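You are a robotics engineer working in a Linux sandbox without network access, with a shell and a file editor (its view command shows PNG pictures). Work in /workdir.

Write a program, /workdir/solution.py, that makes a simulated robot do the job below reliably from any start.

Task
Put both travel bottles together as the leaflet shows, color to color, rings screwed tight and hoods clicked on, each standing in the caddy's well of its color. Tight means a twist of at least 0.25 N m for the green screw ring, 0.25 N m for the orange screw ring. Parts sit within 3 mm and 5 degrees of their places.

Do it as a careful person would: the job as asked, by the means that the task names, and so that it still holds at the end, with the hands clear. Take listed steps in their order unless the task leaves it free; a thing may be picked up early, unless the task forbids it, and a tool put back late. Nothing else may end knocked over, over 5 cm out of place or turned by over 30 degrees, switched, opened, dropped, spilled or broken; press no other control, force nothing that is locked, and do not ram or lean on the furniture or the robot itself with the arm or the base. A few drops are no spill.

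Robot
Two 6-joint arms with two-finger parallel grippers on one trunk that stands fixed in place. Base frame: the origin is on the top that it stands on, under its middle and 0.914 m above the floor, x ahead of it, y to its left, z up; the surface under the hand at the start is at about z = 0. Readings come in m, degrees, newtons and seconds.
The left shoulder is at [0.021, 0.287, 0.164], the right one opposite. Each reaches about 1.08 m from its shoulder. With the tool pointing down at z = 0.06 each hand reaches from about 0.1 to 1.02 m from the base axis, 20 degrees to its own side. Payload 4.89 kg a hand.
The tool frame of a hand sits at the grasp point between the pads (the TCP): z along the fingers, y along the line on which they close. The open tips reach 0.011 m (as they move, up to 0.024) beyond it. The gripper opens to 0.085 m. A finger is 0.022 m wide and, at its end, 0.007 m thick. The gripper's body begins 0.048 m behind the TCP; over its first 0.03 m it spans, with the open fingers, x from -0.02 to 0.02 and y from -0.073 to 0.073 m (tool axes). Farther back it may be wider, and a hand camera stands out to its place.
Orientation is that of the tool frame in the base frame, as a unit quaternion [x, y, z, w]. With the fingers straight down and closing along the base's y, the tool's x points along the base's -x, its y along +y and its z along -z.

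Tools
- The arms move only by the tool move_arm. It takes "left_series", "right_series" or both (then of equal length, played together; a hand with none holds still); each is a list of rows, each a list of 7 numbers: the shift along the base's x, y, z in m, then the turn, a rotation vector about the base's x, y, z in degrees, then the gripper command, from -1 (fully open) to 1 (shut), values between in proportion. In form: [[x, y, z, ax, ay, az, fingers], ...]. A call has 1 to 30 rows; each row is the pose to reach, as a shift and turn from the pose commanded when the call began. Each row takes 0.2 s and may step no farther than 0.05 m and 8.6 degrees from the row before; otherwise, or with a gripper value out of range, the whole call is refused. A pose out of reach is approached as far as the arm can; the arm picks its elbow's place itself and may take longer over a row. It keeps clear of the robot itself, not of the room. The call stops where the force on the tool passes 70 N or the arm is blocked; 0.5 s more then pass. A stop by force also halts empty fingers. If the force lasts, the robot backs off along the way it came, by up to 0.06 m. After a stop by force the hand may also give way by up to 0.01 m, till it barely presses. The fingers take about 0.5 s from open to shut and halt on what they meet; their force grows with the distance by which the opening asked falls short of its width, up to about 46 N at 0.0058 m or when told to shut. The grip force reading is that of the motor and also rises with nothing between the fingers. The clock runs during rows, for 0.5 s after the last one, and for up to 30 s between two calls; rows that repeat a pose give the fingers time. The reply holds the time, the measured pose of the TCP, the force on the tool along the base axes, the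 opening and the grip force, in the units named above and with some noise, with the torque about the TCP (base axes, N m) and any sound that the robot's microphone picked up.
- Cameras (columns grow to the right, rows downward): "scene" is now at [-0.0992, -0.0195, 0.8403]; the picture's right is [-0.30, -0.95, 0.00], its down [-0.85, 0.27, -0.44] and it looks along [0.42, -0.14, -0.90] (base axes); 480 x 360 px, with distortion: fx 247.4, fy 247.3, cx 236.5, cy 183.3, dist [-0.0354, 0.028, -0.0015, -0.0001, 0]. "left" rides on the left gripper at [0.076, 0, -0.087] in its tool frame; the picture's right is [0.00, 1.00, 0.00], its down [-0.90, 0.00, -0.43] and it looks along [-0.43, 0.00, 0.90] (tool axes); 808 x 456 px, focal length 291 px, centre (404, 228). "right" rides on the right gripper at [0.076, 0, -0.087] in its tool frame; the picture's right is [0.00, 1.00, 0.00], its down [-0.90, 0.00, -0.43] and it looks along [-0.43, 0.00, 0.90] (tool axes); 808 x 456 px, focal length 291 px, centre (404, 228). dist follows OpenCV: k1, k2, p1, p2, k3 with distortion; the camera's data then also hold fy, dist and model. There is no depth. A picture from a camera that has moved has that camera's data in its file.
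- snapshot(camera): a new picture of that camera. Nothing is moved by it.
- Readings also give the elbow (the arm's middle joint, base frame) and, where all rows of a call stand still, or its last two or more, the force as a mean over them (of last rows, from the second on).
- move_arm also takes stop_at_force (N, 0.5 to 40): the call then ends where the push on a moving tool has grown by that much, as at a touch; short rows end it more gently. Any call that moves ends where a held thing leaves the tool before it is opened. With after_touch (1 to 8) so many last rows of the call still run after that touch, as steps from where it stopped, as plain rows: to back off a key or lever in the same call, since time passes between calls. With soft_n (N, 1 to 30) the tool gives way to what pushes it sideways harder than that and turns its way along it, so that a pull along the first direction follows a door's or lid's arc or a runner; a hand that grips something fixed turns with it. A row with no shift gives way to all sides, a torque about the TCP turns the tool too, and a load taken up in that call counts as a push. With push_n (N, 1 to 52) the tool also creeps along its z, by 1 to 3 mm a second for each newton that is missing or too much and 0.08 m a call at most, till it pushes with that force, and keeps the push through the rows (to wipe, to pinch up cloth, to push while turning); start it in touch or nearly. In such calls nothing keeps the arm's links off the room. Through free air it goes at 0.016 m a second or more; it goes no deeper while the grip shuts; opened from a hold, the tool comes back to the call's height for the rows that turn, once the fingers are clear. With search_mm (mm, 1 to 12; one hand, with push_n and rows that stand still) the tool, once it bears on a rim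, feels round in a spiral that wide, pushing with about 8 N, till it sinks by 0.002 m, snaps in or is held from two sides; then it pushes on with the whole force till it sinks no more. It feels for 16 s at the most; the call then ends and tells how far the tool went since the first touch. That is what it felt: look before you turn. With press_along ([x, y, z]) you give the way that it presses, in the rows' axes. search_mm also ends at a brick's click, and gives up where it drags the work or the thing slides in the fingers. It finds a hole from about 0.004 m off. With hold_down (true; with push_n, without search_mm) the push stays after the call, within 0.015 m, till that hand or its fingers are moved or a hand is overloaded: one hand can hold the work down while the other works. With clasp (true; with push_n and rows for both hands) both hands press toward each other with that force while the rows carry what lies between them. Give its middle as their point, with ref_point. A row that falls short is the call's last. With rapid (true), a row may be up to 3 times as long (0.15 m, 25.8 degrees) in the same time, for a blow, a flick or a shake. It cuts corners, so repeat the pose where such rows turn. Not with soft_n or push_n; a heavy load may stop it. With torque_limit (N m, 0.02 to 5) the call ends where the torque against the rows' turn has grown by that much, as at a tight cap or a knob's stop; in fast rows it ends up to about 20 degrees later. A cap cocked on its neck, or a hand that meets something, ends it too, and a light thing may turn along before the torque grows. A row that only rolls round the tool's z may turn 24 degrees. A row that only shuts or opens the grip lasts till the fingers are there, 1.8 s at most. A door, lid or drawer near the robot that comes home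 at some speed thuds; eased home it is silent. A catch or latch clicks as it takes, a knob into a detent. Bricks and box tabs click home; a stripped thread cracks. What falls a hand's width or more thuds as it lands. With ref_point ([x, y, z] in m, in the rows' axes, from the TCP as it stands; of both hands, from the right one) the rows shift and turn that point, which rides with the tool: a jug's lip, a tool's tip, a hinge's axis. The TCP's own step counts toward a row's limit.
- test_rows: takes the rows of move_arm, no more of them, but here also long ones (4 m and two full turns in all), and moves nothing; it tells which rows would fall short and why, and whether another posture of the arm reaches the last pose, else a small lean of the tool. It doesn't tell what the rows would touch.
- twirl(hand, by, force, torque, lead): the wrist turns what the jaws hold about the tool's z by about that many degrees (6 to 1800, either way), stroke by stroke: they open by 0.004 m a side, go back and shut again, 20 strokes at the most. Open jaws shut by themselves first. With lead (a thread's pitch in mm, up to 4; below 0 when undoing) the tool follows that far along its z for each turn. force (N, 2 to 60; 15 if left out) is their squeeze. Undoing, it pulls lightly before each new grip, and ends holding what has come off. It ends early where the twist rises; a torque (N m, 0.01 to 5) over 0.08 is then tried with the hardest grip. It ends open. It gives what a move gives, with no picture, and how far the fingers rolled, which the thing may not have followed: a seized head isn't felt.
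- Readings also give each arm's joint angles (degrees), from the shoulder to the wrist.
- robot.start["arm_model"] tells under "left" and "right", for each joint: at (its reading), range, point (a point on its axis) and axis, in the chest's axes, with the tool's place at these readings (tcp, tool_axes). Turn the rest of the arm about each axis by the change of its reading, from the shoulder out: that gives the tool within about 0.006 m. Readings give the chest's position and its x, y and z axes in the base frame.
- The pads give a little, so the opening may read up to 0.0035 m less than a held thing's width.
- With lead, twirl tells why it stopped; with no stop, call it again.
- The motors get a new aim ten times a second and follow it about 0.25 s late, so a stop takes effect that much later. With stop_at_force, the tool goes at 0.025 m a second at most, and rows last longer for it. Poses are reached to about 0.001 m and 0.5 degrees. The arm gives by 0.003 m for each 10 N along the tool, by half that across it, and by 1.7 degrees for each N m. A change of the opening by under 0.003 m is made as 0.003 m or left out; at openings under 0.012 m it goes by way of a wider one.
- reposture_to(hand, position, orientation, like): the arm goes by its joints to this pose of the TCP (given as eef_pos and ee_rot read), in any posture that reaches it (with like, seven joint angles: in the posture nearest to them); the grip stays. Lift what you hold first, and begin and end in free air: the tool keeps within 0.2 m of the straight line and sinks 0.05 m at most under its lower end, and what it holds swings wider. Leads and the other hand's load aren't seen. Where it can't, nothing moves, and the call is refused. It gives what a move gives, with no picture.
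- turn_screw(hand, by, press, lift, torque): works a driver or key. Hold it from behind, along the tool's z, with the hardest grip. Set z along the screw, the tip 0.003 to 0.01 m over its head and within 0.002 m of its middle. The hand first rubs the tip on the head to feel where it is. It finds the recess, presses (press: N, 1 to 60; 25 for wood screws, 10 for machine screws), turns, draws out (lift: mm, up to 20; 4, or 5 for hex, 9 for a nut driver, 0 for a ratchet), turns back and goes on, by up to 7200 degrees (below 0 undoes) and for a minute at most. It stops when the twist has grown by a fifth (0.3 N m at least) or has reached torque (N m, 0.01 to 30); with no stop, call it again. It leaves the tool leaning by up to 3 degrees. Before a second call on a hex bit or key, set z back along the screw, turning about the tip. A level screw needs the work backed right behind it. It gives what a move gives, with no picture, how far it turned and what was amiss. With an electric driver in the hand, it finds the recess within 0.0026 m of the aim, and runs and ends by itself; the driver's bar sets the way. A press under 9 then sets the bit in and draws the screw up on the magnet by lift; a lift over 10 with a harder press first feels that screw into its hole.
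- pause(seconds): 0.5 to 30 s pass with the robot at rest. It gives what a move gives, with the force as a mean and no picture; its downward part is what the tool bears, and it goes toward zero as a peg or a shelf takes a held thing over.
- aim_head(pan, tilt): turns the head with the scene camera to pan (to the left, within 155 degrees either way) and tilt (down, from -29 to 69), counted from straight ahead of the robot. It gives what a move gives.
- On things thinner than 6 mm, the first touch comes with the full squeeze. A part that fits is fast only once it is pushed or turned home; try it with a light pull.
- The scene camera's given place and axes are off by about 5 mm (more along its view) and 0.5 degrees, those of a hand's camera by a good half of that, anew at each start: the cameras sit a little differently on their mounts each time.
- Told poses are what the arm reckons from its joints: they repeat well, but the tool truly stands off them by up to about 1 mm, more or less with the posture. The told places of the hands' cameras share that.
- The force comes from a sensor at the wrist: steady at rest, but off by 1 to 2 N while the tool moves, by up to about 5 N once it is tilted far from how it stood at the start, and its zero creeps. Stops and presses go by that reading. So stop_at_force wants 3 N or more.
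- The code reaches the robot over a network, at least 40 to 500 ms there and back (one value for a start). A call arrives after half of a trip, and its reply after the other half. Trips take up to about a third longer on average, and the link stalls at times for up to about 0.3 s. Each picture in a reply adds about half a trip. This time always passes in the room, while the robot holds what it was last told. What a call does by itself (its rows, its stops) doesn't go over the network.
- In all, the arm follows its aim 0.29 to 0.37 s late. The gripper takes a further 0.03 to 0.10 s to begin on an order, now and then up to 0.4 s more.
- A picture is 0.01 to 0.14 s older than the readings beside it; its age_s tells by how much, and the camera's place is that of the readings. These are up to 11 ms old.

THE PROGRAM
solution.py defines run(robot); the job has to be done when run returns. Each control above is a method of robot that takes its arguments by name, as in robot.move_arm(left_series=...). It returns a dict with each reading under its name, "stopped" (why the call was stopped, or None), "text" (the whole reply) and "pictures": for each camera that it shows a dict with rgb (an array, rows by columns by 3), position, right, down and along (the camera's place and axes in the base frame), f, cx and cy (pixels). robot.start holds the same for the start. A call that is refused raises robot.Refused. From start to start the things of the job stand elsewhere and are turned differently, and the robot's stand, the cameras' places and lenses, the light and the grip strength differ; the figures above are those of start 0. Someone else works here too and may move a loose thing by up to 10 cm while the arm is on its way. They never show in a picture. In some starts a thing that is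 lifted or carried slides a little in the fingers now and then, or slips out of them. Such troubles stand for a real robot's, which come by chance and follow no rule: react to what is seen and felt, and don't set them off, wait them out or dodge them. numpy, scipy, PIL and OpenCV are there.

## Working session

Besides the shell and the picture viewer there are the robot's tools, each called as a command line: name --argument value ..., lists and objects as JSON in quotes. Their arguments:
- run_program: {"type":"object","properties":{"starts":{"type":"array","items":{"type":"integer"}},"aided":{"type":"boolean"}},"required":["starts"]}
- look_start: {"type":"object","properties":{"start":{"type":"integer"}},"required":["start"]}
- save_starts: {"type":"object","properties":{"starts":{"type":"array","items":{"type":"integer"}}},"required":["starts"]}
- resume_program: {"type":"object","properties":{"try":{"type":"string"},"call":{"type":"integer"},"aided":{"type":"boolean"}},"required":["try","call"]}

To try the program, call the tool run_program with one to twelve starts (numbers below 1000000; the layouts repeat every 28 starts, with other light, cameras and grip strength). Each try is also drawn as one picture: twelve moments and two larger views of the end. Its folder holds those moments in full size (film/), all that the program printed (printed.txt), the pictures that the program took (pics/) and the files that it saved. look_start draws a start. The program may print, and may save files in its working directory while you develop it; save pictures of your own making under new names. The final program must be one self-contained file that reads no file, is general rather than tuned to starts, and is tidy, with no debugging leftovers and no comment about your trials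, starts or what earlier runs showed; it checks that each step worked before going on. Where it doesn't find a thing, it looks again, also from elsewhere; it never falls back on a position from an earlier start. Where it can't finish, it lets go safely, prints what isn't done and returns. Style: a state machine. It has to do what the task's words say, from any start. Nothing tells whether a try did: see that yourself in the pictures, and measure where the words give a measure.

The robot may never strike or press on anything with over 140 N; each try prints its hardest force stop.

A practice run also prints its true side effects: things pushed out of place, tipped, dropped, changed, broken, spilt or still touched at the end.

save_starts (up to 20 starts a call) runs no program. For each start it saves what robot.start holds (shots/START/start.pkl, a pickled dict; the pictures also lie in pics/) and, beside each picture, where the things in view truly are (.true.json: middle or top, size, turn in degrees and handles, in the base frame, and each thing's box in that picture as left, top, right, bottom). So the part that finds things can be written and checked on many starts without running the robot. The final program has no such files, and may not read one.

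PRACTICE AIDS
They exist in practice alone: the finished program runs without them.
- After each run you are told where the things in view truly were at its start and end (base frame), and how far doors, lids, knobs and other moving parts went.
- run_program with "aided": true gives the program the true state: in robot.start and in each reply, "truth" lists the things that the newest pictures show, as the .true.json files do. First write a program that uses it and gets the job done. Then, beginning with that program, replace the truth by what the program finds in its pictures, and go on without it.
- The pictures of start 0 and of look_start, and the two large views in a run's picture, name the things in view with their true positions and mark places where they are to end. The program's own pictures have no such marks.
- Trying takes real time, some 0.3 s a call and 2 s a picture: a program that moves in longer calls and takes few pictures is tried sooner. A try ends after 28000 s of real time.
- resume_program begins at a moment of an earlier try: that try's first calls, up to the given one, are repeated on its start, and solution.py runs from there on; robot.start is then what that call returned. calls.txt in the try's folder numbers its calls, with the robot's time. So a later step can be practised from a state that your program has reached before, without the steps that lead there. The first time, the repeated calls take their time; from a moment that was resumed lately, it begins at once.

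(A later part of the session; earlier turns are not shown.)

```bash
cd /workdir && cat dev/src/35_scene.py dev/src/40_plan.py dev/src/45_grasp.py
```

```text
# ---------------------------------------------------------------- what is known of the counter

COLOURS = ("green", "orange")
FOUND = 0.62


class Scene:
    """The things and the map, as the pictures have shown them."""

    def __init__(self, body):
        self.body = body
        self.cameras = {hand: Camera() for hand in HANDS}
        self.things = [Thing(shape, colour) for shape in (WELL, BOTTLE, HOOD, RING) for colour in COLOURS]
        self.things += [Thing(shape, colour) for shape, colour in 2 * [(VENT, "blue")] + 2 * [(TEAT, "grey")]]
        self.stacks = {well.colour: [well] for well in self.things[:2]}
        self.held = None        # the thing in a hand,
        self.holder = None      # that hand,
        self.in_hand = None     # and the thing's pose in its tool frame
        unseen = np.zeros(GRID_SIZE, bool)
        unseen[int((0.25 - GRID_ORIGIN[0]) / CELL):, :, :int(CEILING / CELL)] = True
        self.fill(unseen)

    def fill(self, solid):
        self.distance = (ndimage.distance_transform_edt(~solid, CELL) - CELL / 2).astype(np.float32)

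    def known(self, but=None):
        return [thing for thing in self.things if thing.pose is not None and thing is not but]

    def loose(self):
        placed = [thing for stack in self.stacks.values() for thing in stack]
        return [thing for thing in self.things if thing not in placed and thing is not self.held]

    def under(self, thing):
        """The stack on which a thing lies, if any."""
        return [part for stack in self.stacks.values() for part in stack
                if np.linalg.norm((thing.centre - stack[0].centre)[:2]) < WELL.radius]

    def missing(self):
        return [thing for thing in self.things if thing.pose is None]

    def gaps(self, centres, radii, mapped=True, beside=(), skip=False):
        """For each ball, the gap to the nearest obstacle; balls marked `skip` may be `beside` some things."""
        cells = ((centres - GRID_ORIGIN) / CELL).reshape(-1, 3).T
        gaps = ndimage.map_coordinates(self.distance, cells, order=1, mode="nearest")
        gaps = gaps.reshape(centres.shape[:-1]) + np.maximum(centres[..., 2] - GRID_SIZE[2] * CELL, 0)
        gaps = np.where(mapped, gaps, 1.0)
        for thing in self.known(but=self.held):
            gaps = np.minimum(gaps, np.where(skip & (thing in beside), 1.0, thing.distance(centres)))
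        return gaps - radii

    def picture(self, hand):
        if self.held:
            self.held.pose = self.body.pose(self.holder) @ self.in_hand
        return Picture(hand, self.body.snapshot(hand), self.body, self.cameras[hand]).develop()

    def calibrate(self, pictures):
        calibrate(pictures, self.cameras)
        balance(pictures, bare_counter(pictures), self.cameras)
        for picture in pictures:
            picture.develop()

    def chart(self, pictures):
        self.fill(carve(pictures, bare_counter(pictures), self.known(but=self.held)))

    def score(self, thing, pictures, pose=None):
        return agreement(thing, thing.pose if pose is None else pose, pictures, self.known(but=thing))

    def refit(self, thing, pictures, freedom, **options):
        """Corrects a thing's pose; tells whether the pictures show it there."""
        pose = fit(thing, thing.pose, pictures, self.known(but=thing), freedom, **options)
        shown = (self.score(thing, pictures, pose) or 0) > FOUND
        if shown:
            thing.pose = pose
        return shown

    def locate(self, pictures):
        """Finds the wells and the loose things that are missing or no longer where they were."""
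        wells = [stack[0] for stack in self.stacks.values()]
        for thing in wells + self.loose():
            if thing.pose is not None and self.score(thing, pictures) is not None:
                if not self.refit(thing, pictures, freedom_on_counter(thing.pose)):
                    thing.pose = None
        for thing in self.missing():
            others = [other for other in self.known() if thing not in wells or other in wells + self.loose()]
            score, pose = search(thing, pictures, others)
            if score > FOUND:
                thing.pose = pose
        for well, *parts in self.stacks.values():
            if parts and well.pose is not None and np.linalg.norm((well.centre - parts[0].centre)[:2]) > 0.004:
                shift = (well.centre - parts[0].centre) * [1, 1, 0]
                for part in parts:
                    part.pose = shifted(part.pose, shift)


# ---------------------------------------------------------------- clear ways

ROOMY = 0.025


def joint_line(a, b):
    return np.linspace(a, b, int(np.abs(b - a).max() / 1.5) + 2)


def load_balls(shape, in_hand):
    """Balls (x, y, z, radius) in the tool frame that fill a held part."""
    radii, heights = np.array(shape.balls).T / 1000
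    return np.column_stack([transform(in_hand, heights[:, None] * UP), radii])


class Planner:
    """Finds clear ways for one arm while the other stands still."""

    def __init__(self, body, scene):
        self.body, self.scene = body, scene
        self.random = np.random.default_rng(0)

    def gaps(self, hand, joints, opening, other_arm, load=None, beside=()):
        """Per posture, the room to spare from the robot and the counter, and the gap to all else."""
        centres, radii = arm_balls(hand, joints, opening)
        spare = robot_gap(hand, centres, radii, other_arm)
        floor = np.where(BALL_LINK == "foot", 1.0, centres[..., 2] - radii - 0.008 * (radii > 0.006))
        mapped = ~np.isin(BALL_LINK, ["foot", "shoulder", "upper"])
        gaps = self.scene.gaps(centres, radii, mapped, beside, BALL_LINK == "hand")
        gaps[:, BALL_LINK == "foot"] = 1.0
        gaps[:, BALL_LINK == "shoulder"] += ROOMY - 0.012
        gap = gaps.min(1)
        if load is not None:
            points = carried(forward(hand, joints), load[:, :3])
            robot = np.vstack([TRUNK, np.column_stack(other_arm)])
            own = ~np.isin(BALL_LINK, ["hand", "wrist3"])
            gap = np.min([gap, self.scene.gaps(points, load[:, 3], True, beside, True).min(1),
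                          ball_gaps(points, load[:, 3], robot[:, :3], robot[:, 3]).min(1),
                          ball_gaps(points, load[:, 3], centres[:, own], radii[own]).min(1)], axis=0)
        return np.minimum(spare, 10 * floor.min(1)), gap

    def route(self, hand, start, goal, opening, other_arm, load=None):
        """The postures at the corners of a clear way from start to goal, or None."""
        ends = np.array([start, goal])
        end_spare, end_gap = self.gaps(hand, ends, opening, other_arm, load)
        if end_spare[1] < -0.003 or end_gap[1] < 0:
            return None
        end_poses = forward(hand, ends)

        def clear(joints):
            spare, gap = self.gaps(hand, joints, opening, other_arm, load)
            poses = forward(hand, joints)
            away = np.linalg.norm(poses[:, None, :3, 3] - end_poses[:, :3, 3], axis=2)
            needed = np.minimum((end_gap + 0.25 * away).min(1), ROOMY) - 0.003
            low = poses[:, 2, 3] < min(end_poses[:, 2, 3].min(), 0.16) - 0.02
            return (spare >= min(end_spare.min(), 0) - 0.001) & (gap >= needed) & ~low

        def link(a, b):
            return clear(joint_line(a, b)).all()

        return self.over_the_top(hand, ends, link) or self.roundabout(ends, clear, link)

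    @staticmethod
    def over_the_top(hand, ends, link):
        """The direct way, or the lowest one that rises, crosses and comes down."""
        poses = forward(hand, ends)
        for height in (0, *np.arange(poses[:, 2, 3].min() + 0.03, 0.5, 0.04)):
            rise = np.maximum(height - poses[:, 2, 3], 0)
            raised = inverse(hand, shifted(poses, rise[:, None] * UP))
            stops = [ends[0], *raised[rise > 0], ends[1]]
            if not np.isnan(stops).any() and all(link(a, b) for a, b in zip(stops, stops[1:])):
                return stops
        return None

    def roundabout(self, ends, clear, link):
        """Grows a random tree from each end until they meet, then cuts the corners."""
        trees = [[[end]] for end in ends]
        low = np.maximum(ends.min(0) - 45, JOINT_MIN)
        high = np.minimum(ends.max(0) + 45, JOINT_MAX)
        for turn in range(500):
            target = self.random.uniform(low, high)
            tips = []
            for side in (turn % 2, 1 - turn % 2):
                branch = min(trees[side], key=lambda way: np.abs(way[-1] - target).sum())
                line = joint_line(branch[-1], target)
                free = clear(line)
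                reached = len(line) if free.all() else int(np.argmin(free))
                if reached < 4 and not free.all():
                    break
                target = line[reached - 1]
                trees[side].append(branch + [target])
                tips.append(target)
            if len(tips) == 2 and np.allclose(*tips):
                stops = trees[0][-1] + trees[1][-1][-2::-1]
                short, at = [stops[0]], 0
                while at < len(stops) - 1:
                    at = next(k for k in range(len(stops) - 1, at, -1)
                              if k == at + 1 or link(stops[at], stops[k]))
                    short.append(stops[at])
                return short
        return None

    def travel(self, hand, goal):
        """Takes an arm, with what it holds, to a posture; tells whether there was a way."""
        body, scene = self.body, self.scene
        load = load_balls(scene.held.shape, scene.in_hand) if scene.holder == hand else None
        if np.abs(body.joints(hand) - goal).max() < 1:
            return True
        opening = max(body.width(hand), body.asked[hand])
        stops = self.route(hand, body.joints(hand), goal, opening, body.balls(OTHER[hand]), load)
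        for a, b in zip(stops or [], (stops or [])[1:]):
            if not body.follow(hand, forward(hand, joint_line(a, b))[1:], 0.045 if load is None else 0.035):
                raise Trouble(f"the {hand} arm was stopped on its way: {body.reading['stopped']}")
        return stops is not None


# ---------------------------------------------------------------- grasps

@dataclass(frozen=True)
class Handling:
    low: float      # height on the part of the finger tips' lowest corner
    width: float    # what the opening reads on the part
    squeeze: float  # opening asked for in the grip
    wide: float     # opening on the way in
    seat: float     # height of the part's foot over the counter once it is put in its place


HANDLING = {BOTTLE: Handling(0.0550, 0.0545, 0.050, 0.080, 0.006),
            VENT: Handling(0.0635, 0.0125, 0.008, 0.036, 0.053),
            TEAT: Handling(0.0055, 0.0285, 0.028, 0.060, 0.113),
            RING: Handling(0.0064, 0.0495, 0.046, 0.078, 0.104),
            HOOD: Handling(0.0080, 0.0550, 0.052, 0.082, 0.104)}
HOVER = 0.08
PAD_HALF = 0.011
LEANS = range(-90, 91, 15)
HEADINGS = np.array([spun(degrees) for degrees in range(0, 360, 10)])
PARK = np.array([-18.0, 10, 72, 44, 102, -14])
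PARK_PANS = (-18, -50, -85, 20, 55)


def grasp_pose(shape, lean):
    """The tool's pose in the frame of a part that it holds at a lean from the part's axis."""
    handling, side = HANDLING[shape], np.sign(lean) or 1
    pose = tool_pose((0, 0, 0), 0, lean)
    corner = transform(pose, np.array([side * PAD_HALF, 0, finger_reach(handling.width)]))
    return shifted(pose, np.array([-side * PAD_HALF * (1 - abs(lean) / 45), 0, handling.low]) - corner)


def all_round(pose, centre):
    """A pose, turned to every heading about the upright through a point."""
    return shifted(HEADINGS @ shifted(pose, -centre), centre)


def upright(place, height):
    return make_pose((place[0], place[1], height))


def parked(pan):
    return np.r_[pan, PARK[1:]]


@dataclass
class Dock:
    """A pose of the tool at a thing, and the straight way out of there."""
    pose: np.ndarray
    way_out: np.ndarray
    hover: np.ndarray       # the joint angles at the end of that way
    cost: float


@dataclass
class Transfer:
    thing: Thing
    target: np.ndarray
    hand: str
    park: np.ndarray        # where the other arm waits
    grasp: np.ndarray
    pick: Dock
    cost: float


class GraspPlanner(Planner):
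    """Chooses arms, grasps and headings that keep clear of everything."""

    def docks(self, hand, poses, ways_out, openings, other_arm, beside, load=None):
        """Those of the tool's poses that can be reached and left, the roomiest first."""
        ways_out = np.broadcast_to(ways_out, (len(poses), 3))
        left, least, last = np.arange(len(poses)), np.ones(len(poses)), None
        for share in (0, 0.25, 0.5, 0.75, 1):
            joints = inverse(hand, shifted(poses[left], share * ways_out[left]))
            good = np.abs(joints - (joints if last is None else last)).max(1) < 25
            left, joints = left[good], joints[good]
            if not len(left):
                return []
            for opening in openings:
                spare, gap = self.gaps(hand, joints, opening, other_arm, load if share else None, beside)
                least[left] = np.min([least[left], gap, np.where(spare > 0, spare + 0.012, 0)], axis=0)
            good = least[left] > 0.003
            left, last = left[good], joints[good]
        costs = 6 * (1 - np.minimum(least[left] / ROOMY, 1)) ** 2
        docks = [Dock(poses[k], ways_out[k], hover, cost) for k, hover, cost in zip(left, last, costs)]
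        return sorted(docks, key=lambda dock: dock.cost)

    def pick_docks(self, hand, thing, grasp, other_arm, beside):
        poses = thing.pose @ HEADINGS @ grasp
        poses = poses[(np.abs(poses[:, 2, 1]) < max(0.1, 1.2 - thing.tilt / 40)) & (poses[:, 2, 2] < 0)]
        handling = HANDLING[thing.shape]
        load = load_balls(thing.shape, np.linalg.inv(grasp)) - [0, 0, 0, 0.012]
        docks = []
        for ways_out in (UP, -poses[:, :3, 2]) if len(beside) == 1 else (UP,):
            docks += self.docks(hand, poses, HOVER * ways_out, (handling.wide, handling.width),
                                other_arm, beside, load)
        return docks

    def put_docks(self, hand, thing, in_hand, target, other_arm, beside):
        poses = all_round(target @ np.linalg.inv(in_hand), transform(target, UP * thing.shape.height / 2))
        handling = HANDLING[thing.shape]
        return self.docks(hand, poses, HOVER * UP, (handling.wide, handling.width), other_arm, beside,
                          load_balls(thing.shape, in_hand))

    def waiting_arms(self, pans):
        """For each working hand, the postures in which the other arm can wait, with its balls."""
        for hand, pan in itertools.product(HANDS, pans):
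            centres, radii = arm_balls(hand, PARK, OPEN)
            if self.gaps(OTHER[hand], parked(pan), OPEN, (centres[0], radii))[1] > 0.015:
                centres, radii = arm_balls(OTHER[hand], parked(pan), OPEN)
                yield hand, parked(pan), (centres[0], radii)

    def transfers(self, thing, target, beside, pans):
        """Ways of taking a thing to a target pose, where the things `beside` may be close."""
        for (hand, park, other_arm), lean in itertools.product(self.waiting_arms(pans), LEANS):
            grasp = grasp_pose(thing.shape, lean)
            picks = self.pick_docks(hand, thing, grasp, other_arm, [thing, *self.scene.under(thing)])
            puts = picks and self.put_docks(hand, thing, np.linalg.inv(grasp), target, other_arm, [thing, *beside])
            for pick in picks if puts else []:
                tilt = degrees_between(-pick.pose[:3, 2], UP)
                cost = (pick.cost + min(put.cost + np.abs(put.hover - pick.hover).sum() / 400 for put in puts)
                        + (abs(lean) / 40) ** 1.5 + (tilt / 40) ** 1.5 + np.abs(pick.hover - PARK).sum() / 600
                        + 0.5 * (park[0] != PARK[0]))
                yield Transfer(thing, target, hand, park, grasp, pick, cost)

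    def best_transfer(self, things, target, beside=()):
        """The best way of taking one of the things to the target, or None."""
        options = []
        for pans in (PARK_PANS[:1], PARK_PANS[1:]):
            options += [option for thing in things for option in self.transfers(thing, target, beside, pans)]
            if any(option.cost < 3 for option in options):
                break
        for option in sorted(options, key=lambda option: option.cost)[:8]:
            centres, radii = arm_balls(OTHER[option.hand], option.park, OPEN)
            if self.route(option.hand, PARK, option.pick.hover, HANDLING[option.thing.shape].wide,
                          (centres[0], radii)):
                return option
        return None

    def best_strokes(self, ring, stack):
        """The hand, the other's park, the first dock and the sweep for the longest clockwise strokes."""
        poses = all_round(upright(ring.centre, HANDLING[RING].seat) @ grasp_pose(RING, 0), ring.centre)
        options = []
        for hand, park, other_arm in self.waiting_arms(PARK_PANS):
            docks = self.docks(hand, poses, HOVER * UP, (0.066,), other_arm, stack)
            docks.sort(key=lambda dock: dock.hover[5] * MIRROR[hand][1])
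            for first, last in itertools.combinations(range(len(docks)), 2):
                sweep = abs(docks[last].hover[5] - docks[first].hover[5])
                if sweep < 10 * (last - first) + 5 and sweep < 176:
                    cost = (max(dock.cost for dock in docks[first:last + 1]) + 200 / sweep
                            + 0.5 * (park[0] != PARK[0]) + np.abs(self.body.joints(hand) - docks[first].hover).sum() / 900)
                    options.append((cost, hand, park, docks[first], sweep))
        if not options:
            raise Trouble(f"no hand has room to turn the {ring}")
        return min(options, key=lambda option: option[0])[1:]

    def best_press(self, hood, stack):
        """The hand, the other's park and the dock for pressing on a hood's top."""
        top = HANDLING[HOOD].seat + HOOD.height + finger_reach(0)
        poses = all_round(tool_pose((*hood.centre[:2], top), 0), hood.centre)
        options = [(dock.cost + 0.5 * (park[0] != PARK[0]) + np.abs(self.body.joints(hand) - dock.hover).sum() / 300,
                    hand, park, dock) for hand, park, other_arm in self.waiting_arms(PARK_PANS)
                   for dock in self.docks(hand, poses, 0.04 * UP, (OPEN,), other_arm, stack)]
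        if not options:
            raise Trouble(f"no hand has room to press the {hood}")
        return min(options, key=lambda option: option[0])[1:]
```

```bash
cd /workdir && cat dev/src/50_job.py dev/tail_log.py dev/tail_truth.py dev/off.py dev/view.py dev/crop.py dev/ov.py
```

```text
# ---------------------------------------------------------------- the job

LEAFLET = (BOTTLE, VENT, TEAT, RING, HOOD)
# Survey views of the right hand: the camera's place, its heading and how far it looks ahead.
NEAR_VIEWS = (((0.46, -0.46, 0.50), 0, -15), ((0.60, -0.15, 0.48), 0, -5), ((0.29, 0.02, 0.47), 20, -10),
              ((0.33, -0.22, 0.45), 90, 0), ((0.18, -0.15, 0.45), 0, 30), ((0.36, -0.30, 0.45), -70, 5))
FAR_VIEWS = (((0.30, -0.64, 0.46), 70, 20), ((0.74, -0.25, 0.46), 150, 30))
TOUCH = 6.0             # N
TIGHT = 0.40            # N m
SCREWED_DOWN = 0.098    # height of a tight ring's foot
PATIENCE = 6
MOST_STATES = 300


def view_posture(hand, place, heading, ahead):
    pose = tool_pose((0, 0, 0), heading * MIRROR[hand][1], ahead + np.degrees(np.arcsin(CAMERA_MOUNT[0, 2])))
    return inverse(hand, shifted(pose, place * MIRROR[hand] - (pose @ CAMERA_MOUNT)[:3, 3]))[0]


class Job:
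    """The state machine. Each state is a method that returns the next state."""

    def __init__(self, robot):
        self.body = Body(robot)
        self.scene = Scene(self.body)
        self.planner = GraspPlanner(self.body, self.scene)
        self.survey_pictures = []
        self.fastened = set()
        self.stack = None       # the stack that is being worked on
        self.transfer = None    # the part that is being moved, and how
        self.dock = None        # where the working hand is headed
        self.hand = None
        self.way_back = None    # where the working hand is in free air again
        self.setbacks = 0

    def run(self, state):
        for _ in range(MOST_STATES):
            try:
                state = state()
            except Trouble as trouble:
                self.setbacks += 1
                print(f"Setback: {trouble}.")
                state = self.recover
            if state is None:
                return
            if self.setbacks > PATIENCE:
                break
        self.give_up()

    # ------------------------------------------------------------ small moves

    def go(self, hand, posture):
        if not self.planner.travel(hand, posture):
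            raise Trouble(f"there is no clear way for the {hand} arm")

    def take_turn(self, hand, park=PARK):
        """Gives a hand the room by parking the other."""
        if not self.planner.travel(OTHER[hand], park):
            self.go(hand, PARK)
            self.go(OTHER[hand], park)
        self.hand = hand

    def view(self, hand, views):
        pictures = []
        for view in views:
            if self.planner.travel(hand, view_posture(hand, *view)):
                pictures.append(self.scene.picture(hand))
        return pictures

    def creep(self, goal, step=0.005):
        """Moves the working hand slowly; tells whether it met nothing."""
        return self.body.slide(self.hand, goal, step=step, stop_at_force=TOUCH)

    def back_out(self):
        if self.way_back is not None:
            goal, self.way_back = self.way_back, None
            if not self.body.slide(self.hand, goal, step=0.015):
                raise Trouble(f"the {self.hand} hand was stopped on its way out: {self.body.reading['stopped']}")

    def check_hold(self, picture):
        """Measures how the part sits between the fingers."""
        scene, tool = self.scene, self.body.pose(self.hand)
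        x, y, z = tool[:3, :3].T
        freedom = motions([0.004 * x, 0.0005 * y, 0.003 * z], [0.15 * y, 0.005 * x])
        if not scene.refit(scene.held, [picture], freedom, pivot=tool[:3, 3] + 0.01 * z):
            raise Trouble(f"the {scene.held} is not in the hand as it was taken")
        scene.in_hand = np.linalg.inv(tool) @ scene.held.pose

    def check_stack(self, picture):
        """Measures where the stack's axis is."""
        base = self.stack[:2][-1]
        if not self.scene.refit(base, [picture], SLIDING):
            raise Trouble(f"the {base} is not where it was")
        return base.centre

    # ------------------------------------------------------------ states: looking

    def survey(self):
        body, scene = self.body, self.scene
        pictures = [Picture(hand, body.robot.start["pictures"][hand], body, scene.cameras[hand]) for hand in HANDS]
        for hand in HANDS:
            body.slide(hand, shifted(body.pose(hand), UP * (0.38 - body.pose(hand)[2, 3])))
        for hand in HANDS:
            if self.planner.travel(hand, parked(body.joints(hand)[0])):
                pictures.append(scene.picture(hand))
        for hand in sorted(HANDS, key=lambda hand: -body.joints(hand)[0]):
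            self.go(hand, PARK)
        for hand in HANDS:
            self.take_turn(hand)
            pictures += self.view(hand, NEAR_VIEWS)
        scene.calibrate(pictures)
        scene.locate(pictures)
        for hand in reversed(HANDS):
            self.take_turn(hand)
            pictures += self.view(hand, FAR_VIEWS)
        for picture in pictures:
            picture.develop()
        scene.locate(pictures)
        scene.chart(pictures)
        self.survey_pictures = pictures
        return self.choose

    def search(self):
        """Looks over the counter again for whatever is no longer where it was."""
        scene, pictures = self.scene, []
        first = self.hand or HANDS[0]
        for hand in (first, OTHER[first]):
            self.take_turn(hand)
            shake = self.planner.random.uniform(-1, 1, 3) * [0.03, 0.03, 0.01]
            pictures += self.view(hand, [(place + shake, *rest) for place, *rest in NEAR_VIEWS + FAR_VIEWS])
            scene.locate(pictures)
            if not scene.missing():
                return self.choose
        raise Trouble("I cannot find the " + " or the ".join(map(str, scene.missing())))

    def choose(self):
        """Settles the leaflet's next step."""
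        scene = self.scene
        if scene.missing():
            return self.search
        if scene.held:
            return self.carry
        for self.stack in scene.stacks.values():
            top = self.stack[-1]
            if top.shape in (RING, HOOD) and top not in self.fastened:
                return self.screw if top.shape is RING else self.press
        done = min(len(stack) for stack in scene.stacks.values()) - 1
        if done == len(LEAFLET):
            return self.finish
        shape = LEAFLET[done]
        for colour, self.stack in scene.stacks.items():
            if len(self.stack) == done + 1:
                parts = [part for part in scene.loose() if part.shape is shape
                         and (part.colour == colour or part.colour not in COLOURS)]
                target = upright(self.stack[-1].centre, HANDLING[shape].seat)
                self.transfer = self.planner.best_transfer(parts, target, self.stack)
                if self.transfer:
                    return self.approach
        raise Trouble(f"I find no clear grasp for a {shape.name}")

    # ------------------------------------------------------------ states: moving a part

    def approach(self):
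        """Brings the open hand over the part, and looks whether that is still there."""
        transfer, thing = self.transfer, self.transfer.thing
        self.take_turn(transfer.hand, transfer.park)
        self.body.asked[self.hand] = HANDLING[thing.shape].wide
        self.go(self.hand, transfer.pick.hover)
        relative, before = np.linalg.inv(thing.pose) @ transfer.pick.pose, thing.centre
        if not self.scene.refit(thing, [self.scene.picture(self.hand)], freedom_on_counter(thing.pose)):
            thing.pose = None
            raise Trouble(f"the {thing} is not where it was")
        if np.linalg.norm(thing.centre - before) > 0.005:
            return self.choose
        transfer.pick.pose = thing.pose @ relative
        return self.grasp

    def grasp(self):
        body, scene, hand = self.body, self.scene, self.hand
        thing, pick = self.transfer.thing, self.transfer.pick
        handling = HANDLING[thing.shape]
        self.way_back = shifted(pick.pose, pick.way_out)
        body.slide(hand, self.way_back)
        if not self.creep(pick.pose):
            thing.pose = None
            raise Trouble(f"the hand met something on its way to the {thing}")
        relative = np.linalg.inv(thing.pose) @ pick.pose
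        if not scene.refit(thing, [scene.picture(hand)], freedom_on_counter(thing.pose)):
            thing.pose = None
            raise Trouble(f"the {thing} is not between the fingers")
        self.creep(thing.pose @ relative)
        width = body.grip(hand, handling.squeeze)
        scene.held, scene.holder, scene.in_hand = thing, hand, np.linalg.inv(body.pose(hand)) @ thing.pose
        if abs(width - handling.width) > 0.004:
            raise Trouble(f"the grip on the {thing} is {1000 * width:.0f} mm wide")
        self.back_out()
        self.check_hold(scene.picture(hand))
        return self.carry

    def carry(self):
        body, scene, hand = self.body, self.scene, self.scene.holder
        self.take_turn(hand, self.transfer.park)
        target = upright(self.stack[-1].centre, HANDLING[scene.held.shape].seat)
        docks = self.planner.put_docks(hand, scene.held, scene.in_hand, target,
                                       body.balls(OTHER[hand]), [scene.held, *self.stack])
        docks.sort(key=lambda dock: dock.cost + np.abs(dock.hover - body.joints(hand)).sum() / 300)
        for self.dock in docks[:4]:
            if self.planner.travel(hand, self.dock.hover):
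                return self.seat
        raise Trouble(f"there is no clear way to carry the {scene.held}")

    def seat(self):
        """Lines the part up over the stack, lowers it into its place and lets go."""
        body, scene, hand, thing = self.body, self.scene, self.hand, self.scene.held
        handling = HANDLING[thing.shape]
        picture = scene.picture(hand)
        self.check_hold(picture)
        axis = self.check_stack(picture)
        righted = Rotation.align_vectors([UP], [thing.pose[:3, 2]])[0].as_matrix() @ thing.pose[:3, :3]
        target = upright(axis, handling.seat)
        target[:3, :3] = righted
        goal = target @ np.linalg.inv(scene.in_hand)
        self.way_back = shifted(goal, HOVER * UP)
        body.slide(hand, self.way_back)
        if self.creep(shifted(goal, 0.006 * UP)):
            self.creep(goal, step=0.002)
        short = body.pose(hand)[2, 3] - goal[2, 3]
        if short > 0.003:
            raise Trouble(f"the {thing} stopped {1000 * short:.0f} mm short of its place")
        body.grip(hand, min(handling.width + 0.016, handling.wide))
        thing.pose, scene.held, scene.holder = target, None, None
        self.back_out()
        return self.verify

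    def verify(self):
        """Looks whether the part sits in its place."""
        thing = self.transfer.thing
        picture = self.scene.picture(self.hand)
        if not self.scene.refit(thing, [picture], SLIDING):
            thing.pose = None
            raise Trouble(f"the {thing} did not stay in its place")
        self.stack.append(thing)
        return self.choose

    # ------------------------------------------------------------ states: fastening

    def screw(self):
        """Turns the ring down stroke by stroke, pressing it so that the bottle does not turn along."""
        body, scene, ring = self.body, self.scene, self.stack[-1]
        hand, park, dock, sweep = self.planner.best_strokes(ring, self.stack)
        self.take_turn(hand, park)
        body.asked[hand] = 0.066
        self.go(hand, dock.hover)
        axis = self.check_stack(scene.picture(hand))
        grasp = dock.pose.copy()
        grasp[:2, 3] = axis[:2]
        self.way_back = shifted(grasp, HOVER * UP)
        body.slide(hand, self.way_back)
        turned = 0
        for _ in range(int(1000 / sweep)):
            start = shifted(grasp, -min(turned / 540, 1) * 0.005 * UP)
            if not self.creep(start):
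                raise Trouble(f"the hand met something on its way to the {ring}")
            body.grip(hand, 0.04)
            stroke, tight = self.stroke(sweep)
            turned += stroke
            body.grip(hand, 0.066)
            if tight:
                break
            level = shifted(start, UP * (body.aim[hand][2, 3] - start[2, 3]))
            body.follow(hand, [level @ spun(angle) for angle in np.linspace(stroke, 0, 40)])
        else:
            raise Trouble(f"the {ring} does not tighten")
        self.way_back = shifted(body.pose(hand), HOVER * UP)
        self.back_out()
        ring.pose = upright(axis, SCREWED_DOWN)
        scene.picture(hand)
        self.fastened.add(ring)
        return self.choose

    def stroke(self, sweep):
        """One clockwise turn of the wrist: how far it went, and whether the ring came tight."""
        body, hand = self.body, self.hand
        first = body.joints(hand)[5]
        angles = np.r_[0, 0, np.linspace(0, sweep, int(sweep / 6.7) + 2)]
        tight = not body.send(hand, [(0, 0, 0, 0, 0, -angle) for angle in angles], push_n=32, torque_limit=TIGHT)
        reason = body.reading["stopped"]
        self.ease()
        if tight and "torque" not in reason:
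            raise Trouble(f"the turn was stopped: {reason}")
        return abs(body.joints(hand)[5] - first), tight

    def ease(self):
        """Takes the push off the working hand."""
        for _ in range(3):
            push = self.body.force(self.hand)[2]
            if push < 4:
                break
            self.body.send(self.hand, [(0, 0, 0.00042 * push, 0, 0, 0)] * 2)

    def press(self):
        """Presses the hood home with the shut fingers."""
        body, scene, hood = self.body, self.scene, self.stack[-1]
        hand, park, dock = self.planner.best_press(hood, self.stack)
        self.take_turn(hand, park)
        self.go(hand, dock.hover)
        axis = self.check_stack(scene.picture(hand))
        body.grip(hand, 0.0)
        goal = dock.pose.copy()
        goal[:2, 3] = axis[:2]
        self.way_back = shifted(goal, dock.way_out)
        body.slide(hand, shifted(goal, 0.02 * UP))
        if self.creep(shifted(goal, -0.005 * UP), step=0.003):
            raise Trouble(f"the fingers did not meet the {hood}")
        for force in (15, 28, 40, 52):
            body.send(hand, np.zeros((10, 6)), push_n=force)
            clicked = body.heard("snap", "click")
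            self.ease()
            if clicked:
                break
        else:
            raise Trouble(f"the {hood} does not click")
        self.back_out()
        body.grip(hand, OPEN)
        scene.picture(hand)
        self.fastened.add(hood)
        return self.choose

    # ------------------------------------------------------------ states: endings

    def recover(self):
        """Gets the working hand clear, and finds out whether it still holds a part."""
        body, scene, hand = self.body, self.scene, self.hand
        if scene.held:
            try:
                self.check_hold(scene.picture(hand))
            except Trouble:
                scene.held.pose, scene.held, scene.holder = None, None, None
        if not scene.held:
            body.grip(hand, min(max(body.width(hand), body.asked[hand]) + 0.016, OPEN))
        self.back_out()
        return self.choose

    def give_up(self):
        print("Not done.")

    def finish(self):
        for hand in (self.hand, OTHER[self.hand]):
            self.go(hand, PARK)
        print("Both bottles are put together and stand in their wells.")


def run(robot):
    job = Job(robot)
    job.run(job.survey)


# ================= dev logging
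import pickle,time,traceback,os
_L=open('log.txt','w'); _S=dict(state='',n=0,calls=0,job=None,truth=None)
def _log(*a): print(*a,file=_L,flush=True)
_f=lambda v,k=1000,d=1: ' '.join('%.*f'%(d,k*x) for x in v)
class _Spy:
    def __init__(s,r): s.r=r; s.start=r.start; s.Refused=r.Refused
    def move_arm(s,**k):
        if time.time()-_S['t0']>2000 or _S['calls']>800: raise RuntimeError('dev budget')
        _S['calls']+=1; R=s.r.move_arm(**k); h='left' if 'left_series' in k else 'right'; rows=k[h+'_series']
        extra=[l for l in R['text'].splitlines() if any(w in l for w in('heard','stopped','reach','slid','fell','left the'))]
        _log('   #%d t%.0f %s n%d [%s] %s -> %s F %s Tz %.2f w %.1f g %.0f q6 %.0f'%(_S['calls'],R['clock'],h[0],len(rows),_f(rows[-1][:3]),{a:b for a,b in k.items() if 'series' not in a} or '',_f(R[h+'_eef_pos']),_f(R[h+'_ft_force'],1),R[h+'_ft_torque'][2],1000*R[h+'_grip_width'],R[h+'_gripper_force'],R[h+'_joint angles'][-1]),*extra)
        return R
    def snapshot(s,**k):
        if time.time()-_S['t0']>2000 or _S['calls']>800: raise RuntimeError('dev budget')
        _S['calls']+=1; R=s.r.snapshot(**k); _S['truth']=R.get('truth'); return R
_picture=Scene.picture
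def _spicture(self,hand):
    p=_picture(self,hand); _S['n']+=1
    pickle.dump(dict(hand=hand,state=_S['state'],pic=dict(rgb=p.rgb,f=p.lens[0,0],cx=p.lens[0,2]+.5,cy=p.lens[1,2]+.5,position=p.told[:3,3],right=p.told[:3,0],down=p.told[:3,1],along=p.told[:3,2]),truth=_S['truth'],
        reading={k:v for k,v in self.body.reading.items() if k not in('pictures','truth','arm_model')},cams={h:(c.mount,c.gain) for h,c in self.cameras.items()},
        poses=[t.pose for t in self.things],held=self.things.index(self.held) if self.held else None,stacks={c:[self.things.index(t) for t in st] for c,st in self.stacks.items()}),open('p%03d.pkl'%_S['n'],'wb'))
    if _S['state'] not in('survey','search'): _log('   pic',_S['n'],'#%d'%_S['calls'])
    return p
Scene.picture=_spicture
def _true(th):
    key={'well':'caddy','bottle':th.colour+' travel','ring':th.colour+' screw','hood':th.colour+' bottle hood','vent':'vent','teat':'teat'}[th.shape.name]
    c=[t for t in _S['truth'] or [] if key in t['name'] and 'centre' in t]
    if not c or th.pose is None: return ''
    t=min(c,key=lambda t:np.linalg.norm(t['centre']-th.centre)); x=np.array(t['centre'])
    if th.shape is WELL: a=np.radians(t['yaw']); x=x+(0.05 if th.colour=='orange' else -0.05)*np.array([np.cos(a),np.sin(a),0])
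    return 'ERR %s tilt %s yaw %s'%(_f(th.centre-x),t.get('tilt'),t.get('yaw'))
_refit=Scene.refit
def _srefit(self,thing,pictures,freedom,**o):
    before=thing.centre; s0=self.score(thing,pictures); ok=_refit(self,thing,pictures,freedom,**o)
    if len(pictures)<3: _log('   fit',thing,'dof',len(freedom),'ok' if ok else 'FAILED','score %.2f -> %.2f'%(s0 or -1,self.score(thing,pictures) or -1),'moved',_f(thing.centre-before),'tilt %.1f'%thing.tilt,_true(thing))
    return ok
Scene.refit=_srefit
def _wrap(name):
    f=getattr(Job,name)
    def g(self):
        _S['state']=name; _log(name.upper(),'#%d'%_S['calls'],'real %.0f'%(time.time()-_S['t0']))
        if name=='choose':
            sc=self.scene; ix=sc.things.index
            pickle.dump(dict(cams={h:(c.mount,c.gain) for h,c in sc.cameras.items()},poses=[t.pose for t in sc.things],stacks={c:[ix(t) for t in st] for c,st in sc.stacks.items()},fastened=[ix(t) for t in self.fastened],held=sc.held and ix(sc.held),hand=self.hand,asked=self.body.asked,
                distance=sc.distance.astype(np.float16),reading={k:v for k,v in self.body.reading.items() if k not in('pictures','truth','arm_model')}),open('s%03d.pkl'%_S['calls'],'wb'))
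        if name=='approach':
            t=self.transfer; _log('  ',t.thing,_f(t.thing.centre),'tilt %.0f'%t.thing.tilt,t.hand,'lean %.0f'%np.degrees(np.arctan2(t.grasp[0,2],-t.grasp[2,2])),'park',t.park[0],'cost %.1f'%t.cost)
        try: return f(self)
        except Trouble as e: _log('TROUBLE',e); raise
    setattr(Job,name,g)
for _n in 'survey search choose approach grasp carry seat verify screw press recover give_up finish set_aside inspect'.split():
    if hasattr(Job,_n): _wrap(_n)
def run(robot):
    _S['t0']=time.time(); job=Job(_Spy(robot)); state=job.survey
    if robot.start['clock']>1:
        d=pickle.load(open(open('/workdir/tmp/resume.txt').read().strip(),'rb')); sc=job.scene
        for h,(m,g) in d['cams'].items(): sc.cameras[h].mount,sc.cameras[h].gain=m,g
        for t,p in zip(sc.things,d['poses']): t.pose=p
        sc.stacks={c:[sc.things[i] for i in st] for c,st in d['stacks'].items()}; job.fastened={sc.things[i] for i in d['fastened']}
        sc.distance=d['distance'].astype(np.float32); job.hand=d['hand']; job.body.asked=d['asked']; state=job.choose
        if 'left_eef_pos' not in robot.start: job.body.reading=d['reading']
    try: job.run(state)
    except Exception: traceback.print_exc(); traceback.print_exc(file=_L)

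def _trefit(self,thing,pictures,freedom,**o):
    keep=thing.pose.copy(); ok=_srefit(self,thing,pictures,freedom,**o)
    if len(pictures)>=3: return ok
    thing.pose=keep; e=_true(thing)
    if not e: return True
    err=np.array([float(x) for x in e.split()[1:4]])/1000
    if np.linalg.norm(err)>0.008: return False
    if len(freedom)<=3 or np.linalg.norm(err)>0.002: thing.pose=shifted(keep,-err*([1,1,0] if len(freedom)<=3 else 1))
    return True
Scene.refit=_trefit
import sys; sys.path.insert(0,'/workdir/dev')
import pickle,glob,time,os,json
import main
from main import *
from smont import mont
np.set_printoptions(precision=4,suppress=True,linewidth=170)
class Fake:
    def __init__(s,r): s.start=r
CACHE='/workdir/tmp/cams.pkl'
def load(f,develop=True):
    P=pickle.load(open(f,'rb')); mounts={h:Camera() for h in HANDS}
    pics=[Picture(p['hand'],p['pic'],Body(Fake(p['reading'])),mounts[p['hand']]) for p in P]
    C=pickle.load(open(CACHE,'rb')) if os.path.exists(CACHE) else {}
    if f not in C:
        calibrate(pics,mounts); balance(pics,bare_counter(pics),mounts); C[f]={h:(mounts[h].mount,mounts[h].gain) for h in HANDS}; pickle.dump(C,open(CACHE,'wb'))
    for h in HANDS: mounts[h].mount,mounts[h].gain=C[f][h]
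    if develop:
        for p in pics: p.develop()
    T={}
    for p,q in zip(P,pics):
        q.truth=p['truth']; q.reading=p['reading']
        for t in p['truth'] or []:
            if 'centre' in t and 'size' in t: T[t['name'],round(t['centre'][0]*25),round(t['centre'][1]*25)]=t
    return pics,mounts,list(T.values())
SURVEYS=sorted(glob.glob('/workdir/runs/01[78]*/survey.pkl'),key=lambda f:int(f.split('start')[1].split('/')[0]))
def name(f): return f.split('/')[-2]
def mstr(m): return ' | '.join(str(np.round(np.r_[m[h][:3,3]*1000,Rotation.from_matrix(m[h][:3,:3]).as_rotvec(degrees=True)],2)) for h in HANDS)
def things():
    L=[Thing(s,c) for s in (WELL,BOTTLE,HOOD,RING) for c in ('green','orange')]
    return L+[Thing(VENT,'blue'),Thing(VENT,'blue'),Thing(TEAT,'grey'),Thing(TEAT,'grey')]
def true_centres(th,T):
    if th.shape is WELL:
        c=[t for t in T if 'caddy' in t['name']][0]; a=np.radians(c['yaw']); return [np.array(c['centre'])+(0.05 if th.colour=='orange' else -0.05)*np.array([np.cos(a),np.sin(a),0])]
    key={'bottle':th.colour+' travel','ring':th.colour+' screw','hood':th.colour+' bottle hood','vent':'vent','teat':'teat'}[th.shape.name]
    return [np.array(t['centre']) for t in T if key in t['name'] and 'centre' in t]
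def err(th,T,pose=None):
    c=th.centre if pose is None else transform(pose,UP*th.shape.height/2)
    return min((1000*(c-x) for x in true_centres(th,T)),key=np.linalg.norm,default=np.full(3,np.nan))
def overlay(p,th,pose,others=(),S=4,size=None):
    v=Silhouette(p,th,pose,others)
    if not hasattr(v,'mask'): return np.zeros((PATCH*S,PATCH*S,3),np.uint8)
    z=v.zoom*S; A=np.column_stack([np.eye(2)/z,v.corner]); im=cv2.warpAffine(np.clip(p.colours*1.2,0,255).astype(np.uint8),A,(PATCH*S,PATCH*S),flags=cv2.INTER_CUBIC|cv2.WARP_INVERSE_MAP)
    for _,px in v.solids+v.holes:
        for q in ((px-v.corner)*z).round().astype(int): cv2.circle(im,tuple(map(int,q)),0,(255,0,255),-1)
    P,N,O=v.edges(0.002)
    for q in ((p.project(P)[0]+N*O[:,None]-v.corner)*z).round().astype(int): cv2.circle(im,tuple(map(int,q)),1,(255,255,0),-1)
    cv2.putText(im,'%.2f'%v.overlap(),(30,18),0,0.55,(255,255,255),2)
    return im
import sys; sys.path.insert(0,'/workdir/dev')
from off import *
def loadp(run,n):
    d=pickle.load(open(glob.glob('/workdir/runs/%s*/p%03d.pkl'%(run,n))[0],'rb'))
    cam=Camera(*d['cams'][d['hand']]); p=Picture(d['hand'],d['pic'],Body(Fake(d['reading'])),cam).develop(); p.truth=d['truth']; p.d=d
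    sc=Scene.__new__(Scene); sc.things=things()
    for t,q in zip(sc.things,d['poses']): t.pose=q
    sc.held=None if d['held'] is None else sc.things[d['held']]
    sc.stacks={c:[sc.things[i] for i in st] for c,st in d['stacks'].items()}
    return p,sc
def drawn(p,sc,lines=True):
    im=np.clip(p.colours*1.15,0,255).astype(np.uint8).copy()
    for th in sc.known() if lines else []:
        v=Silhouette(p,th,th.pose,[])
        if hasattr(v,'mask'):
            for _,px in v.solids+v.holes: cv2.polylines(im,[(px*16).astype(np.int32)],True,(255,0,255),1,cv2.LINE_AA,4)
    cv2.putText(im,p.d['state'],(40,18),0,0.6,(255,255,0),2)
    return im
if __name__=='__main__':
    ims=[]
    for a in sys.argv[2:]:
        p,sc=loadp(sys.argv[1],abs(int(a))); ims.append(drawn(p,sc,int(a)>0))
    mont(ims,min(2,len(ims)),1 if len(ims)<7 else 0.8)
import sys; sys.path.insert(0,'/workdir/dev')
from view import *
ims=[]
for a in sys.argv[2:]:
    p,sc=loadp(sys.argv[1],abs(int(a))); im=np.clip(p.colours*1.15,0,255).astype(np.uint8)[130:450,264:544]
    im=cv2.resize(im,None,fx=1.7,fy=1.7,interpolation=cv2.INTER_CUBIC); cv2.putText(im,a+' '+p.d['state'],(40,18),0,0.6,(255,255,0),2); ims.append(im)
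mont(ims,4,1)
import sys; sys.path.insert(0,'/workdir/dev')
from view import *
def true_pose(p,th):
    c=true_centres(th,[t for t in p.truth if 'centre' in t]); c=min(c,key=lambda c:np.linalg.norm(c-th.centre))
    return shifted(th.pose,(c-th.centre)*[1,1,0])
if __name__=='__main__':
  ims=[]
  for a in sys.argv[1:]:
    r,n,k=a.split(':'); p,sc=loadp(r,int(n)); th=sc.things[int(k)]; oth=sc.known(but=th)
    pose=fit(th,th.pose,[p],oth,SLIDING)
    im=overlay(p,th,pose,oth,S=5); cv2.putText(im,a,(90,18),0,0.55,(255,255,255),2); ims.append(im)
  mont(ims,4,1)
```

```bash
cd /workdir && ls runs/022_start4 | head -20; cut -c1-190 runs/022_start4/log.txt | grep -v "^   #" | head -150
```

```text
calls.txt
film
film.png
log.txt
p001.pkl
p002.pkl
p003.pkl
p004.pkl
p005.pkl
p006.pkl
p007.pkl
p008.pkl
p009.pkl
p010.pkl
p011.pkl
p012.pkl
p013.pkl
p014.pkl
p015.pkl
p016.pkl
SURVEY #0 real 0
CHOOSE #40 real 150
APPROACH #40 real 152
   green bottle 137.5 -49.3 52.5 tilt 0 left lean 0 park -18.0 cost 0.5
   pic 19 #43
   fit green bottle dof 2 FAILED score 0.41 -> 0.41 moved 0.0 0.0 0.0 tilt 0.0 ERR -0.5 0.7 -0.5 tilt 0 yaw 165.0
GRASP #43 real 165
   pic 20 #46
   fit green bottle dof 2 ok score 0.58 -> 0.62 moved -2.1 2.1 0.0 tilt 0.0 ERR -2.1 2.1 -0.5 tilt 0 yaw 165.0
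   pic 21 #50
   fit green bottle dof 5 ok score 0.59 -> 0.71 moved 0.4 1.2 -2.4 tilt 1.5 ERR -0.8 1.4 -2.6 tilt 0 yaw 164.0
CARRY #50 real 182
SEAT #51 real 186
   pic 22 #52
   fit green bottle dof 5 FAILED score 0.52 -> 0.52 moved 0.0 0.0 0.0 tilt 0.1 ERR -0.1 -0.2 0.2 tilt 0 yaw 174.0
   fit green well dof 2 ok score 0.88 -> 0.86 moved 0.1 0.7 0.0 tilt 0.0 ERR -0.3 0.7 0.0 tilt 0 yaw -16.0
VERIFY #57 real 203
   pic 23 #58
   fit green bottle dof 2 FAILED score 0.23 -> 0.23 moved 0.0 0.0 0.0 tilt 0.0 ERR -1.1 -0.2 -0.5 tilt 0 yaw 174.0
CHOOSE #58 real 204
APPROACH #58 real 206
   orange bottle 3.9 107.4 52.5 tilt 0 left lean 0 park -18.0 cost 0.8
   pic 24 #60
   fit orange bottle dof 2 ok score 0.61 -> 0.64 moved -1.3 1.6 0.0 tilt 0.0 ERR -0.3 2.0 -0.5 tilt 0 yaw 109.0
GRASP #60 real 210
   pic 25 #63
   fit orange bottle dof 2 ok score 0.62 -> 0.73 moved -0.2 2.9 0.0 tilt 0.0 ERR -0.2 2.8 -0.5 tilt 0 yaw 109.0
   pic 26 #67
   fit orange bottle dof 5 ok score 0.59 -> 0.81 moved 0.2 1.5 -2.7 tilt 1.5 ERR -0.0 1.0 -2.8 tilt 0 yaw 109.0
CARRY #67 real 227
SEAT #70 real 240
   pic 27 #71
   fit orange bottle dof 5 FAILED score 0.46 -> 0.46 moved 0.0 0.0 0.0 tilt 0.2 ERR -0.4 -0.6 0.3 tilt 0 yaw 139.0
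   fit orange well dof 2 ok score 0.86 -> 0.84 moved 0.1 0.4 0.0 tilt 0.0 ERR -0.2 0.6 0.0 tilt 0 yaw -16.0
VERIFY #76 real 257
   pic 28 #77
   fit orange bottle dof 2 FAILED score 0.18 -> 0.18 moved 0.0 0.0 0.0 tilt 0.0 ERR 0.0 0.2 -0.5 tilt 0 yaw 139.0
CHOOSE #77 real 258
APPROACH #77 real 262
   blue vent 348.6 49.3 36.5 tilt 0 right lean 0 park -18.0 cost 0.4
   pic 29 #81
   fit blue vent dof 2 ok score 0.98 -> 1.00 moved -0.8 -0.1 0.0 tilt 0.0 ERR -1.1 0.2 0.5 tilt 0 yaw -7.0
GRASP #81 real 276
   pic 30 #84
   fit blue vent dof 2 ok score 0.89 -> 0.90 moved -2.0 0.0 0.0 tilt 0.0 ERR -2.0 -0.0 0.5 tilt 0 yaw -7.0
   pic 31 #88
   fit blue vent dof 5 ok score 0.85 -> 0.90 moved 0.5 2.5 -5.3 tilt 1.1 ERR -0.3 3.0 -4.3 tilt 1 yaw -7.0
CARRY #88 real 291
SEAT #91 real 299
   pic 32 #92
   fit blue vent dof 5 ok score 0.85 -> 0.89 moved 0.3 2.3 -4.0 tilt 1.1 ERR 0.2 2.4 -3.9 tilt 1 yaw -7.0
   fit green bottle dof 2 FAILED score 0.15 -> 0.15 moved 0.0 0.0 0.0 tilt 0.0 ERR 1.0 -0.0 -0.5 tilt 0 yaw 174.0
VERIFY #97 real 316
   pic 33 #98
   fit blue vent dof 2 ok score 0.99 -> 1.00 moved -0.6 0.4 0.0 tilt 0.0 ERR -1.6 0.4 0.5 tilt 0 yaw -7.0
CHOOSE #98 real 318
APPROACH #98 real 320
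   blue vent 488.1 -284.0 36.5 tilt 0 right lean 0 park -18.0 cost 0.4
   pic 34 #100
   fit blue vent dof 2 ok score 0.98 -> 0.99 moved -0.5 -0.3 0.0 tilt 0.0 ERR -1.4 0.7 0.5 tilt 0 yaw 111.0
GRASP #100 real 326
   pic 35 #103
   fit blue vent dof 2 ok score 0.89 -> 0.90 moved -1.6 0.9 0.0 tilt 0.0 ERR -1.6 0.9 0.5 tilt 0 yaw 111.0
   pic 36 #107
   fit blue vent dof 5 ok score 0.84 -> 0.89 moved 1.1 1.2 -4.5 tilt 1.4 ERR 0.7 1.2 -4.6 tilt 0 yaw 111.0
CARRY #107 real 341
SEAT #110 real 349
   pic 37 #111
   fit blue vent dof 5 ok score 0.85 -> 0.90 moved 0.5 2.4 -4.6 tilt 1.5 ERR 0.4 2.2 -4.6 tilt 0 yaw 141.0
   fit orange bottle dof 2 FAILED score 0.13 -> 0.13 moved 0.0 0.0 0.0 tilt 0.0 ERR 0.0 -0.0 -0.5 tilt 0 yaw 139.0
VERIFY #116 real 366
   pic 38 #117
   fit blue vent dof 2 ok score 0.95 -> 0.99 moved -1.4 0.7 0.0 tilt 0.0 ERR -1.3 0.6 0.5 tilt 0 yaw 141.0
CHOOSE #117 real 367
APPROACH #117 real 371
   grey teat 271.0 61.3 20.0 tilt 0 right lean 0 park -18.0 cost 0.5
   pic 39 #119
   fit grey teat dof 2 ok score 0.78 -> 0.78 moved -0.1 0.7 0.0 tilt 0.0 ERR -1.1 0.9 0.0 tilt 0 yaw -55.0
GRASP #119 real 377
   pic 40 #122
   fit grey teat dof 2 ok score 0.76 -> 0.79 moved -0.8 1.0 0.0 tilt 0.0 ERR -0.9 1.0 0.0 tilt 0 yaw -55.0
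   pic 41 #126
   fit grey teat dof 5 ok score 0.64 -> 0.67 moved 2.1 1.9 -5.7 tilt 1.5 ERR 1.6 2.7 -5.5 tilt 0 yaw -55.0
CARRY #126 real 392
SEAT #127 real 396
   pic 42 #128
   fit grey teat dof 5 ok score 0.73 -> 0.75 moved 1.7 2.0 -3.5 tilt 6.2 ERR 2.0 2.4 -3.9 tilt 0 yaw -65.0
   fit green bottle dof 2 FAILED score 0.14 -> 0.14 moved 0.0 0.0 0.0 tilt 0.0 ERR 0.0 -0.0 -0.5 tilt 0 yaw 174.0
VERIFY #133 real 415
   pic 43 #134
   fit grey teat dof 2 ok score 0.66 -> 0.66 moved 0.6 0.6 0.0 tilt 0.0 ERR 0.6 0.6 0.0 tilt 0 yaw -66.0
CHOOSE #134 real 416
APPROACH #134 real 417
   grey teat 526.9 -21.4 20.0 tilt 0 right lean 30 park -18.0 cost 2.8
   pic 44 #136
   fit grey teat dof 2 ok score 0.73 -> 0.73 moved 0.8 -0.3 0.0 tilt 0.0 ERR -0.2 1.3 0.0 tilt 0 yaw -69.0
GRASP #136 real 421
   pic 45 #139
   fit grey teat dof 2 ok score 0.76 -> 0.77 moved 0.0 0.9 0.0 tilt 0.0 ERR 0.0 0.9 0.0 tilt 0 yaw -69.0
   pic 46 #143
   fit grey teat dof 5 ok score 0.71 -> 0.76 moved 3.1 1.1 -3.5 tilt 6.3 ERR 4.2 1.5 -4.2 tilt 0 yaw -69.0
CARRY #143 real 437
SEAT #144 real 442
   pic 47 #145
   fit grey teat dof 5 ok score 0.82 -> 0.86 moved -2.8 0.8 1.8 tilt 11.8 ERR -3.4 1.0 2.2 tilt 0 yaw -60.0
   fit orange bottle dof 2 FAILED score 0.35 -> 0.35 moved 0.0 0.0 0.0 tilt 0.0 ERR 0.0 -0.0 -0.5 tilt 0 yaw 139.0
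VERIFY #150 real 461
   pic 48 #151
   fit grey teat dof 2 ok score 0.74 -> 0.77 moved -1.8 1.2 0.0 tilt 0.0 ERR -1.8 1.2 0.0 tilt 0 yaw -60.0
CHOOSE #151 real 462
APPROACH #151 real 463
   green ring 142.1 -190.6 9.5 tilt 0 right lean -15 park -18.0 cost 1.0
   pic 49 #154
   fit green ring dof 2 ok score 0.80 -> 0.80 moved -0.0 -0.6 0.0 tilt 0.0 ERR -1.0 0.9 -0.5 tilt 0 yaw 80.0
GRASP #154 real 470
   pic 50 #157
   fit green ring dof 2 ok score 0.75 -> 0.81 moved -1.0 1.6 0.0 tilt 0.0 ERR -1.0 1.7 -0.5 tilt 0 yaw 80.0
   pic 51 #161
   fit green ring dof 5 ok score 0.75 -> 0.85 moved -0.5 2.3 -3.9 tilt 0.9 ERR -0.7 2.3 -4.2 tilt 0 yaw 80.0
CARRY #161 real 486
SEAT #164 real 494
   pic 52 #165
   fit green ring dof 5 ok score 0.68 -> 0.77 moved -0.7 2.3 -4.0 tilt 1.2 ERR -1.7 1.8 -3.6 tilt 0 yaw 90.0
   fit green bottle dof 2 FAILED score 0.01 -> 0.01 moved 0.0 0.0 0.0 tilt 0.0 ERR 0.0 -0.0 -0.5 tilt 0 yaw 174.0
VERIFY #170 real 512
   pic 53 #171
   fit green ring dof 2 FAILED score 0.61 -> 0.61 moved 0.0 0.0 0.0 tilt 0.0 ERR 0.0 -0.0 -0.5 tilt 0 yaw 90.0
CHOOSE #171 real 514
SCREW #171 real 514
   pic 54 #173
   fit green bottle dof 2 FAILED score 0.21 -> 0.21 moved 0.0 0.0 0.0 tilt 0.0 ERR 0.0 -0.0 -0.5 tilt 0 yaw 174.0
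   pic 55 #201
CHOOSE #201 real 698
APPROACH #201 real 699
   orange ring 231.1 390.6 9.5 tilt 0 left lean -30 park -18.0 cost 2.1
   pic 56 #205
   fit orange ring dof 2 ok score 0.83 -> 0.82 moved 0.5 -0.1 0.0 tilt 0.0 ERR -0.4 0.6 -0.5 tilt 0 yaw 167.0
GRASP #205 real 709
   pic 57 #208
   fit orange ring dof 2 ok score 0.73 -> 0.75 moved -1.6 0.8 0.0 tilt 0.0 ERR -1.6 0.8 -0.5 tilt 0 yaw 167.0
   pic 58 #212
   fit orange ring dof 5 ok score 0.64 -> 0.88 moved -2.4 0.9 -4.0 tilt 0.5 ERR -0.5 0.3 -3.7 tilt 0 yaw 167.0
CARRY #212 real 723
SEAT #215 real 735
   pic 59 #216
   fit orange ring dof 5 ok score 0.77 -> 0.85 moved -0.1 0.9 -2.3 tilt 0.6 ERR -0.4 1.3 -2.5 tilt 0 yaw 97.0
   fit orange bottle dof 2 FAILED score -1.00 -> -1.00 moved 0.0 0.0 0.0 tilt 0.0 ERR -1.0 -1.0 -0.5 tilt 0 yaw 138.0
VERIFY #221 real 754
   pic 60 #222
   fit orange ring dof 2 ok score 0.70 -> 0.75 moved 0.3 0.9 0.0 tilt 0.0 ERR -0.7 1.9 -0.5 tilt 0 yaw 97.0
```

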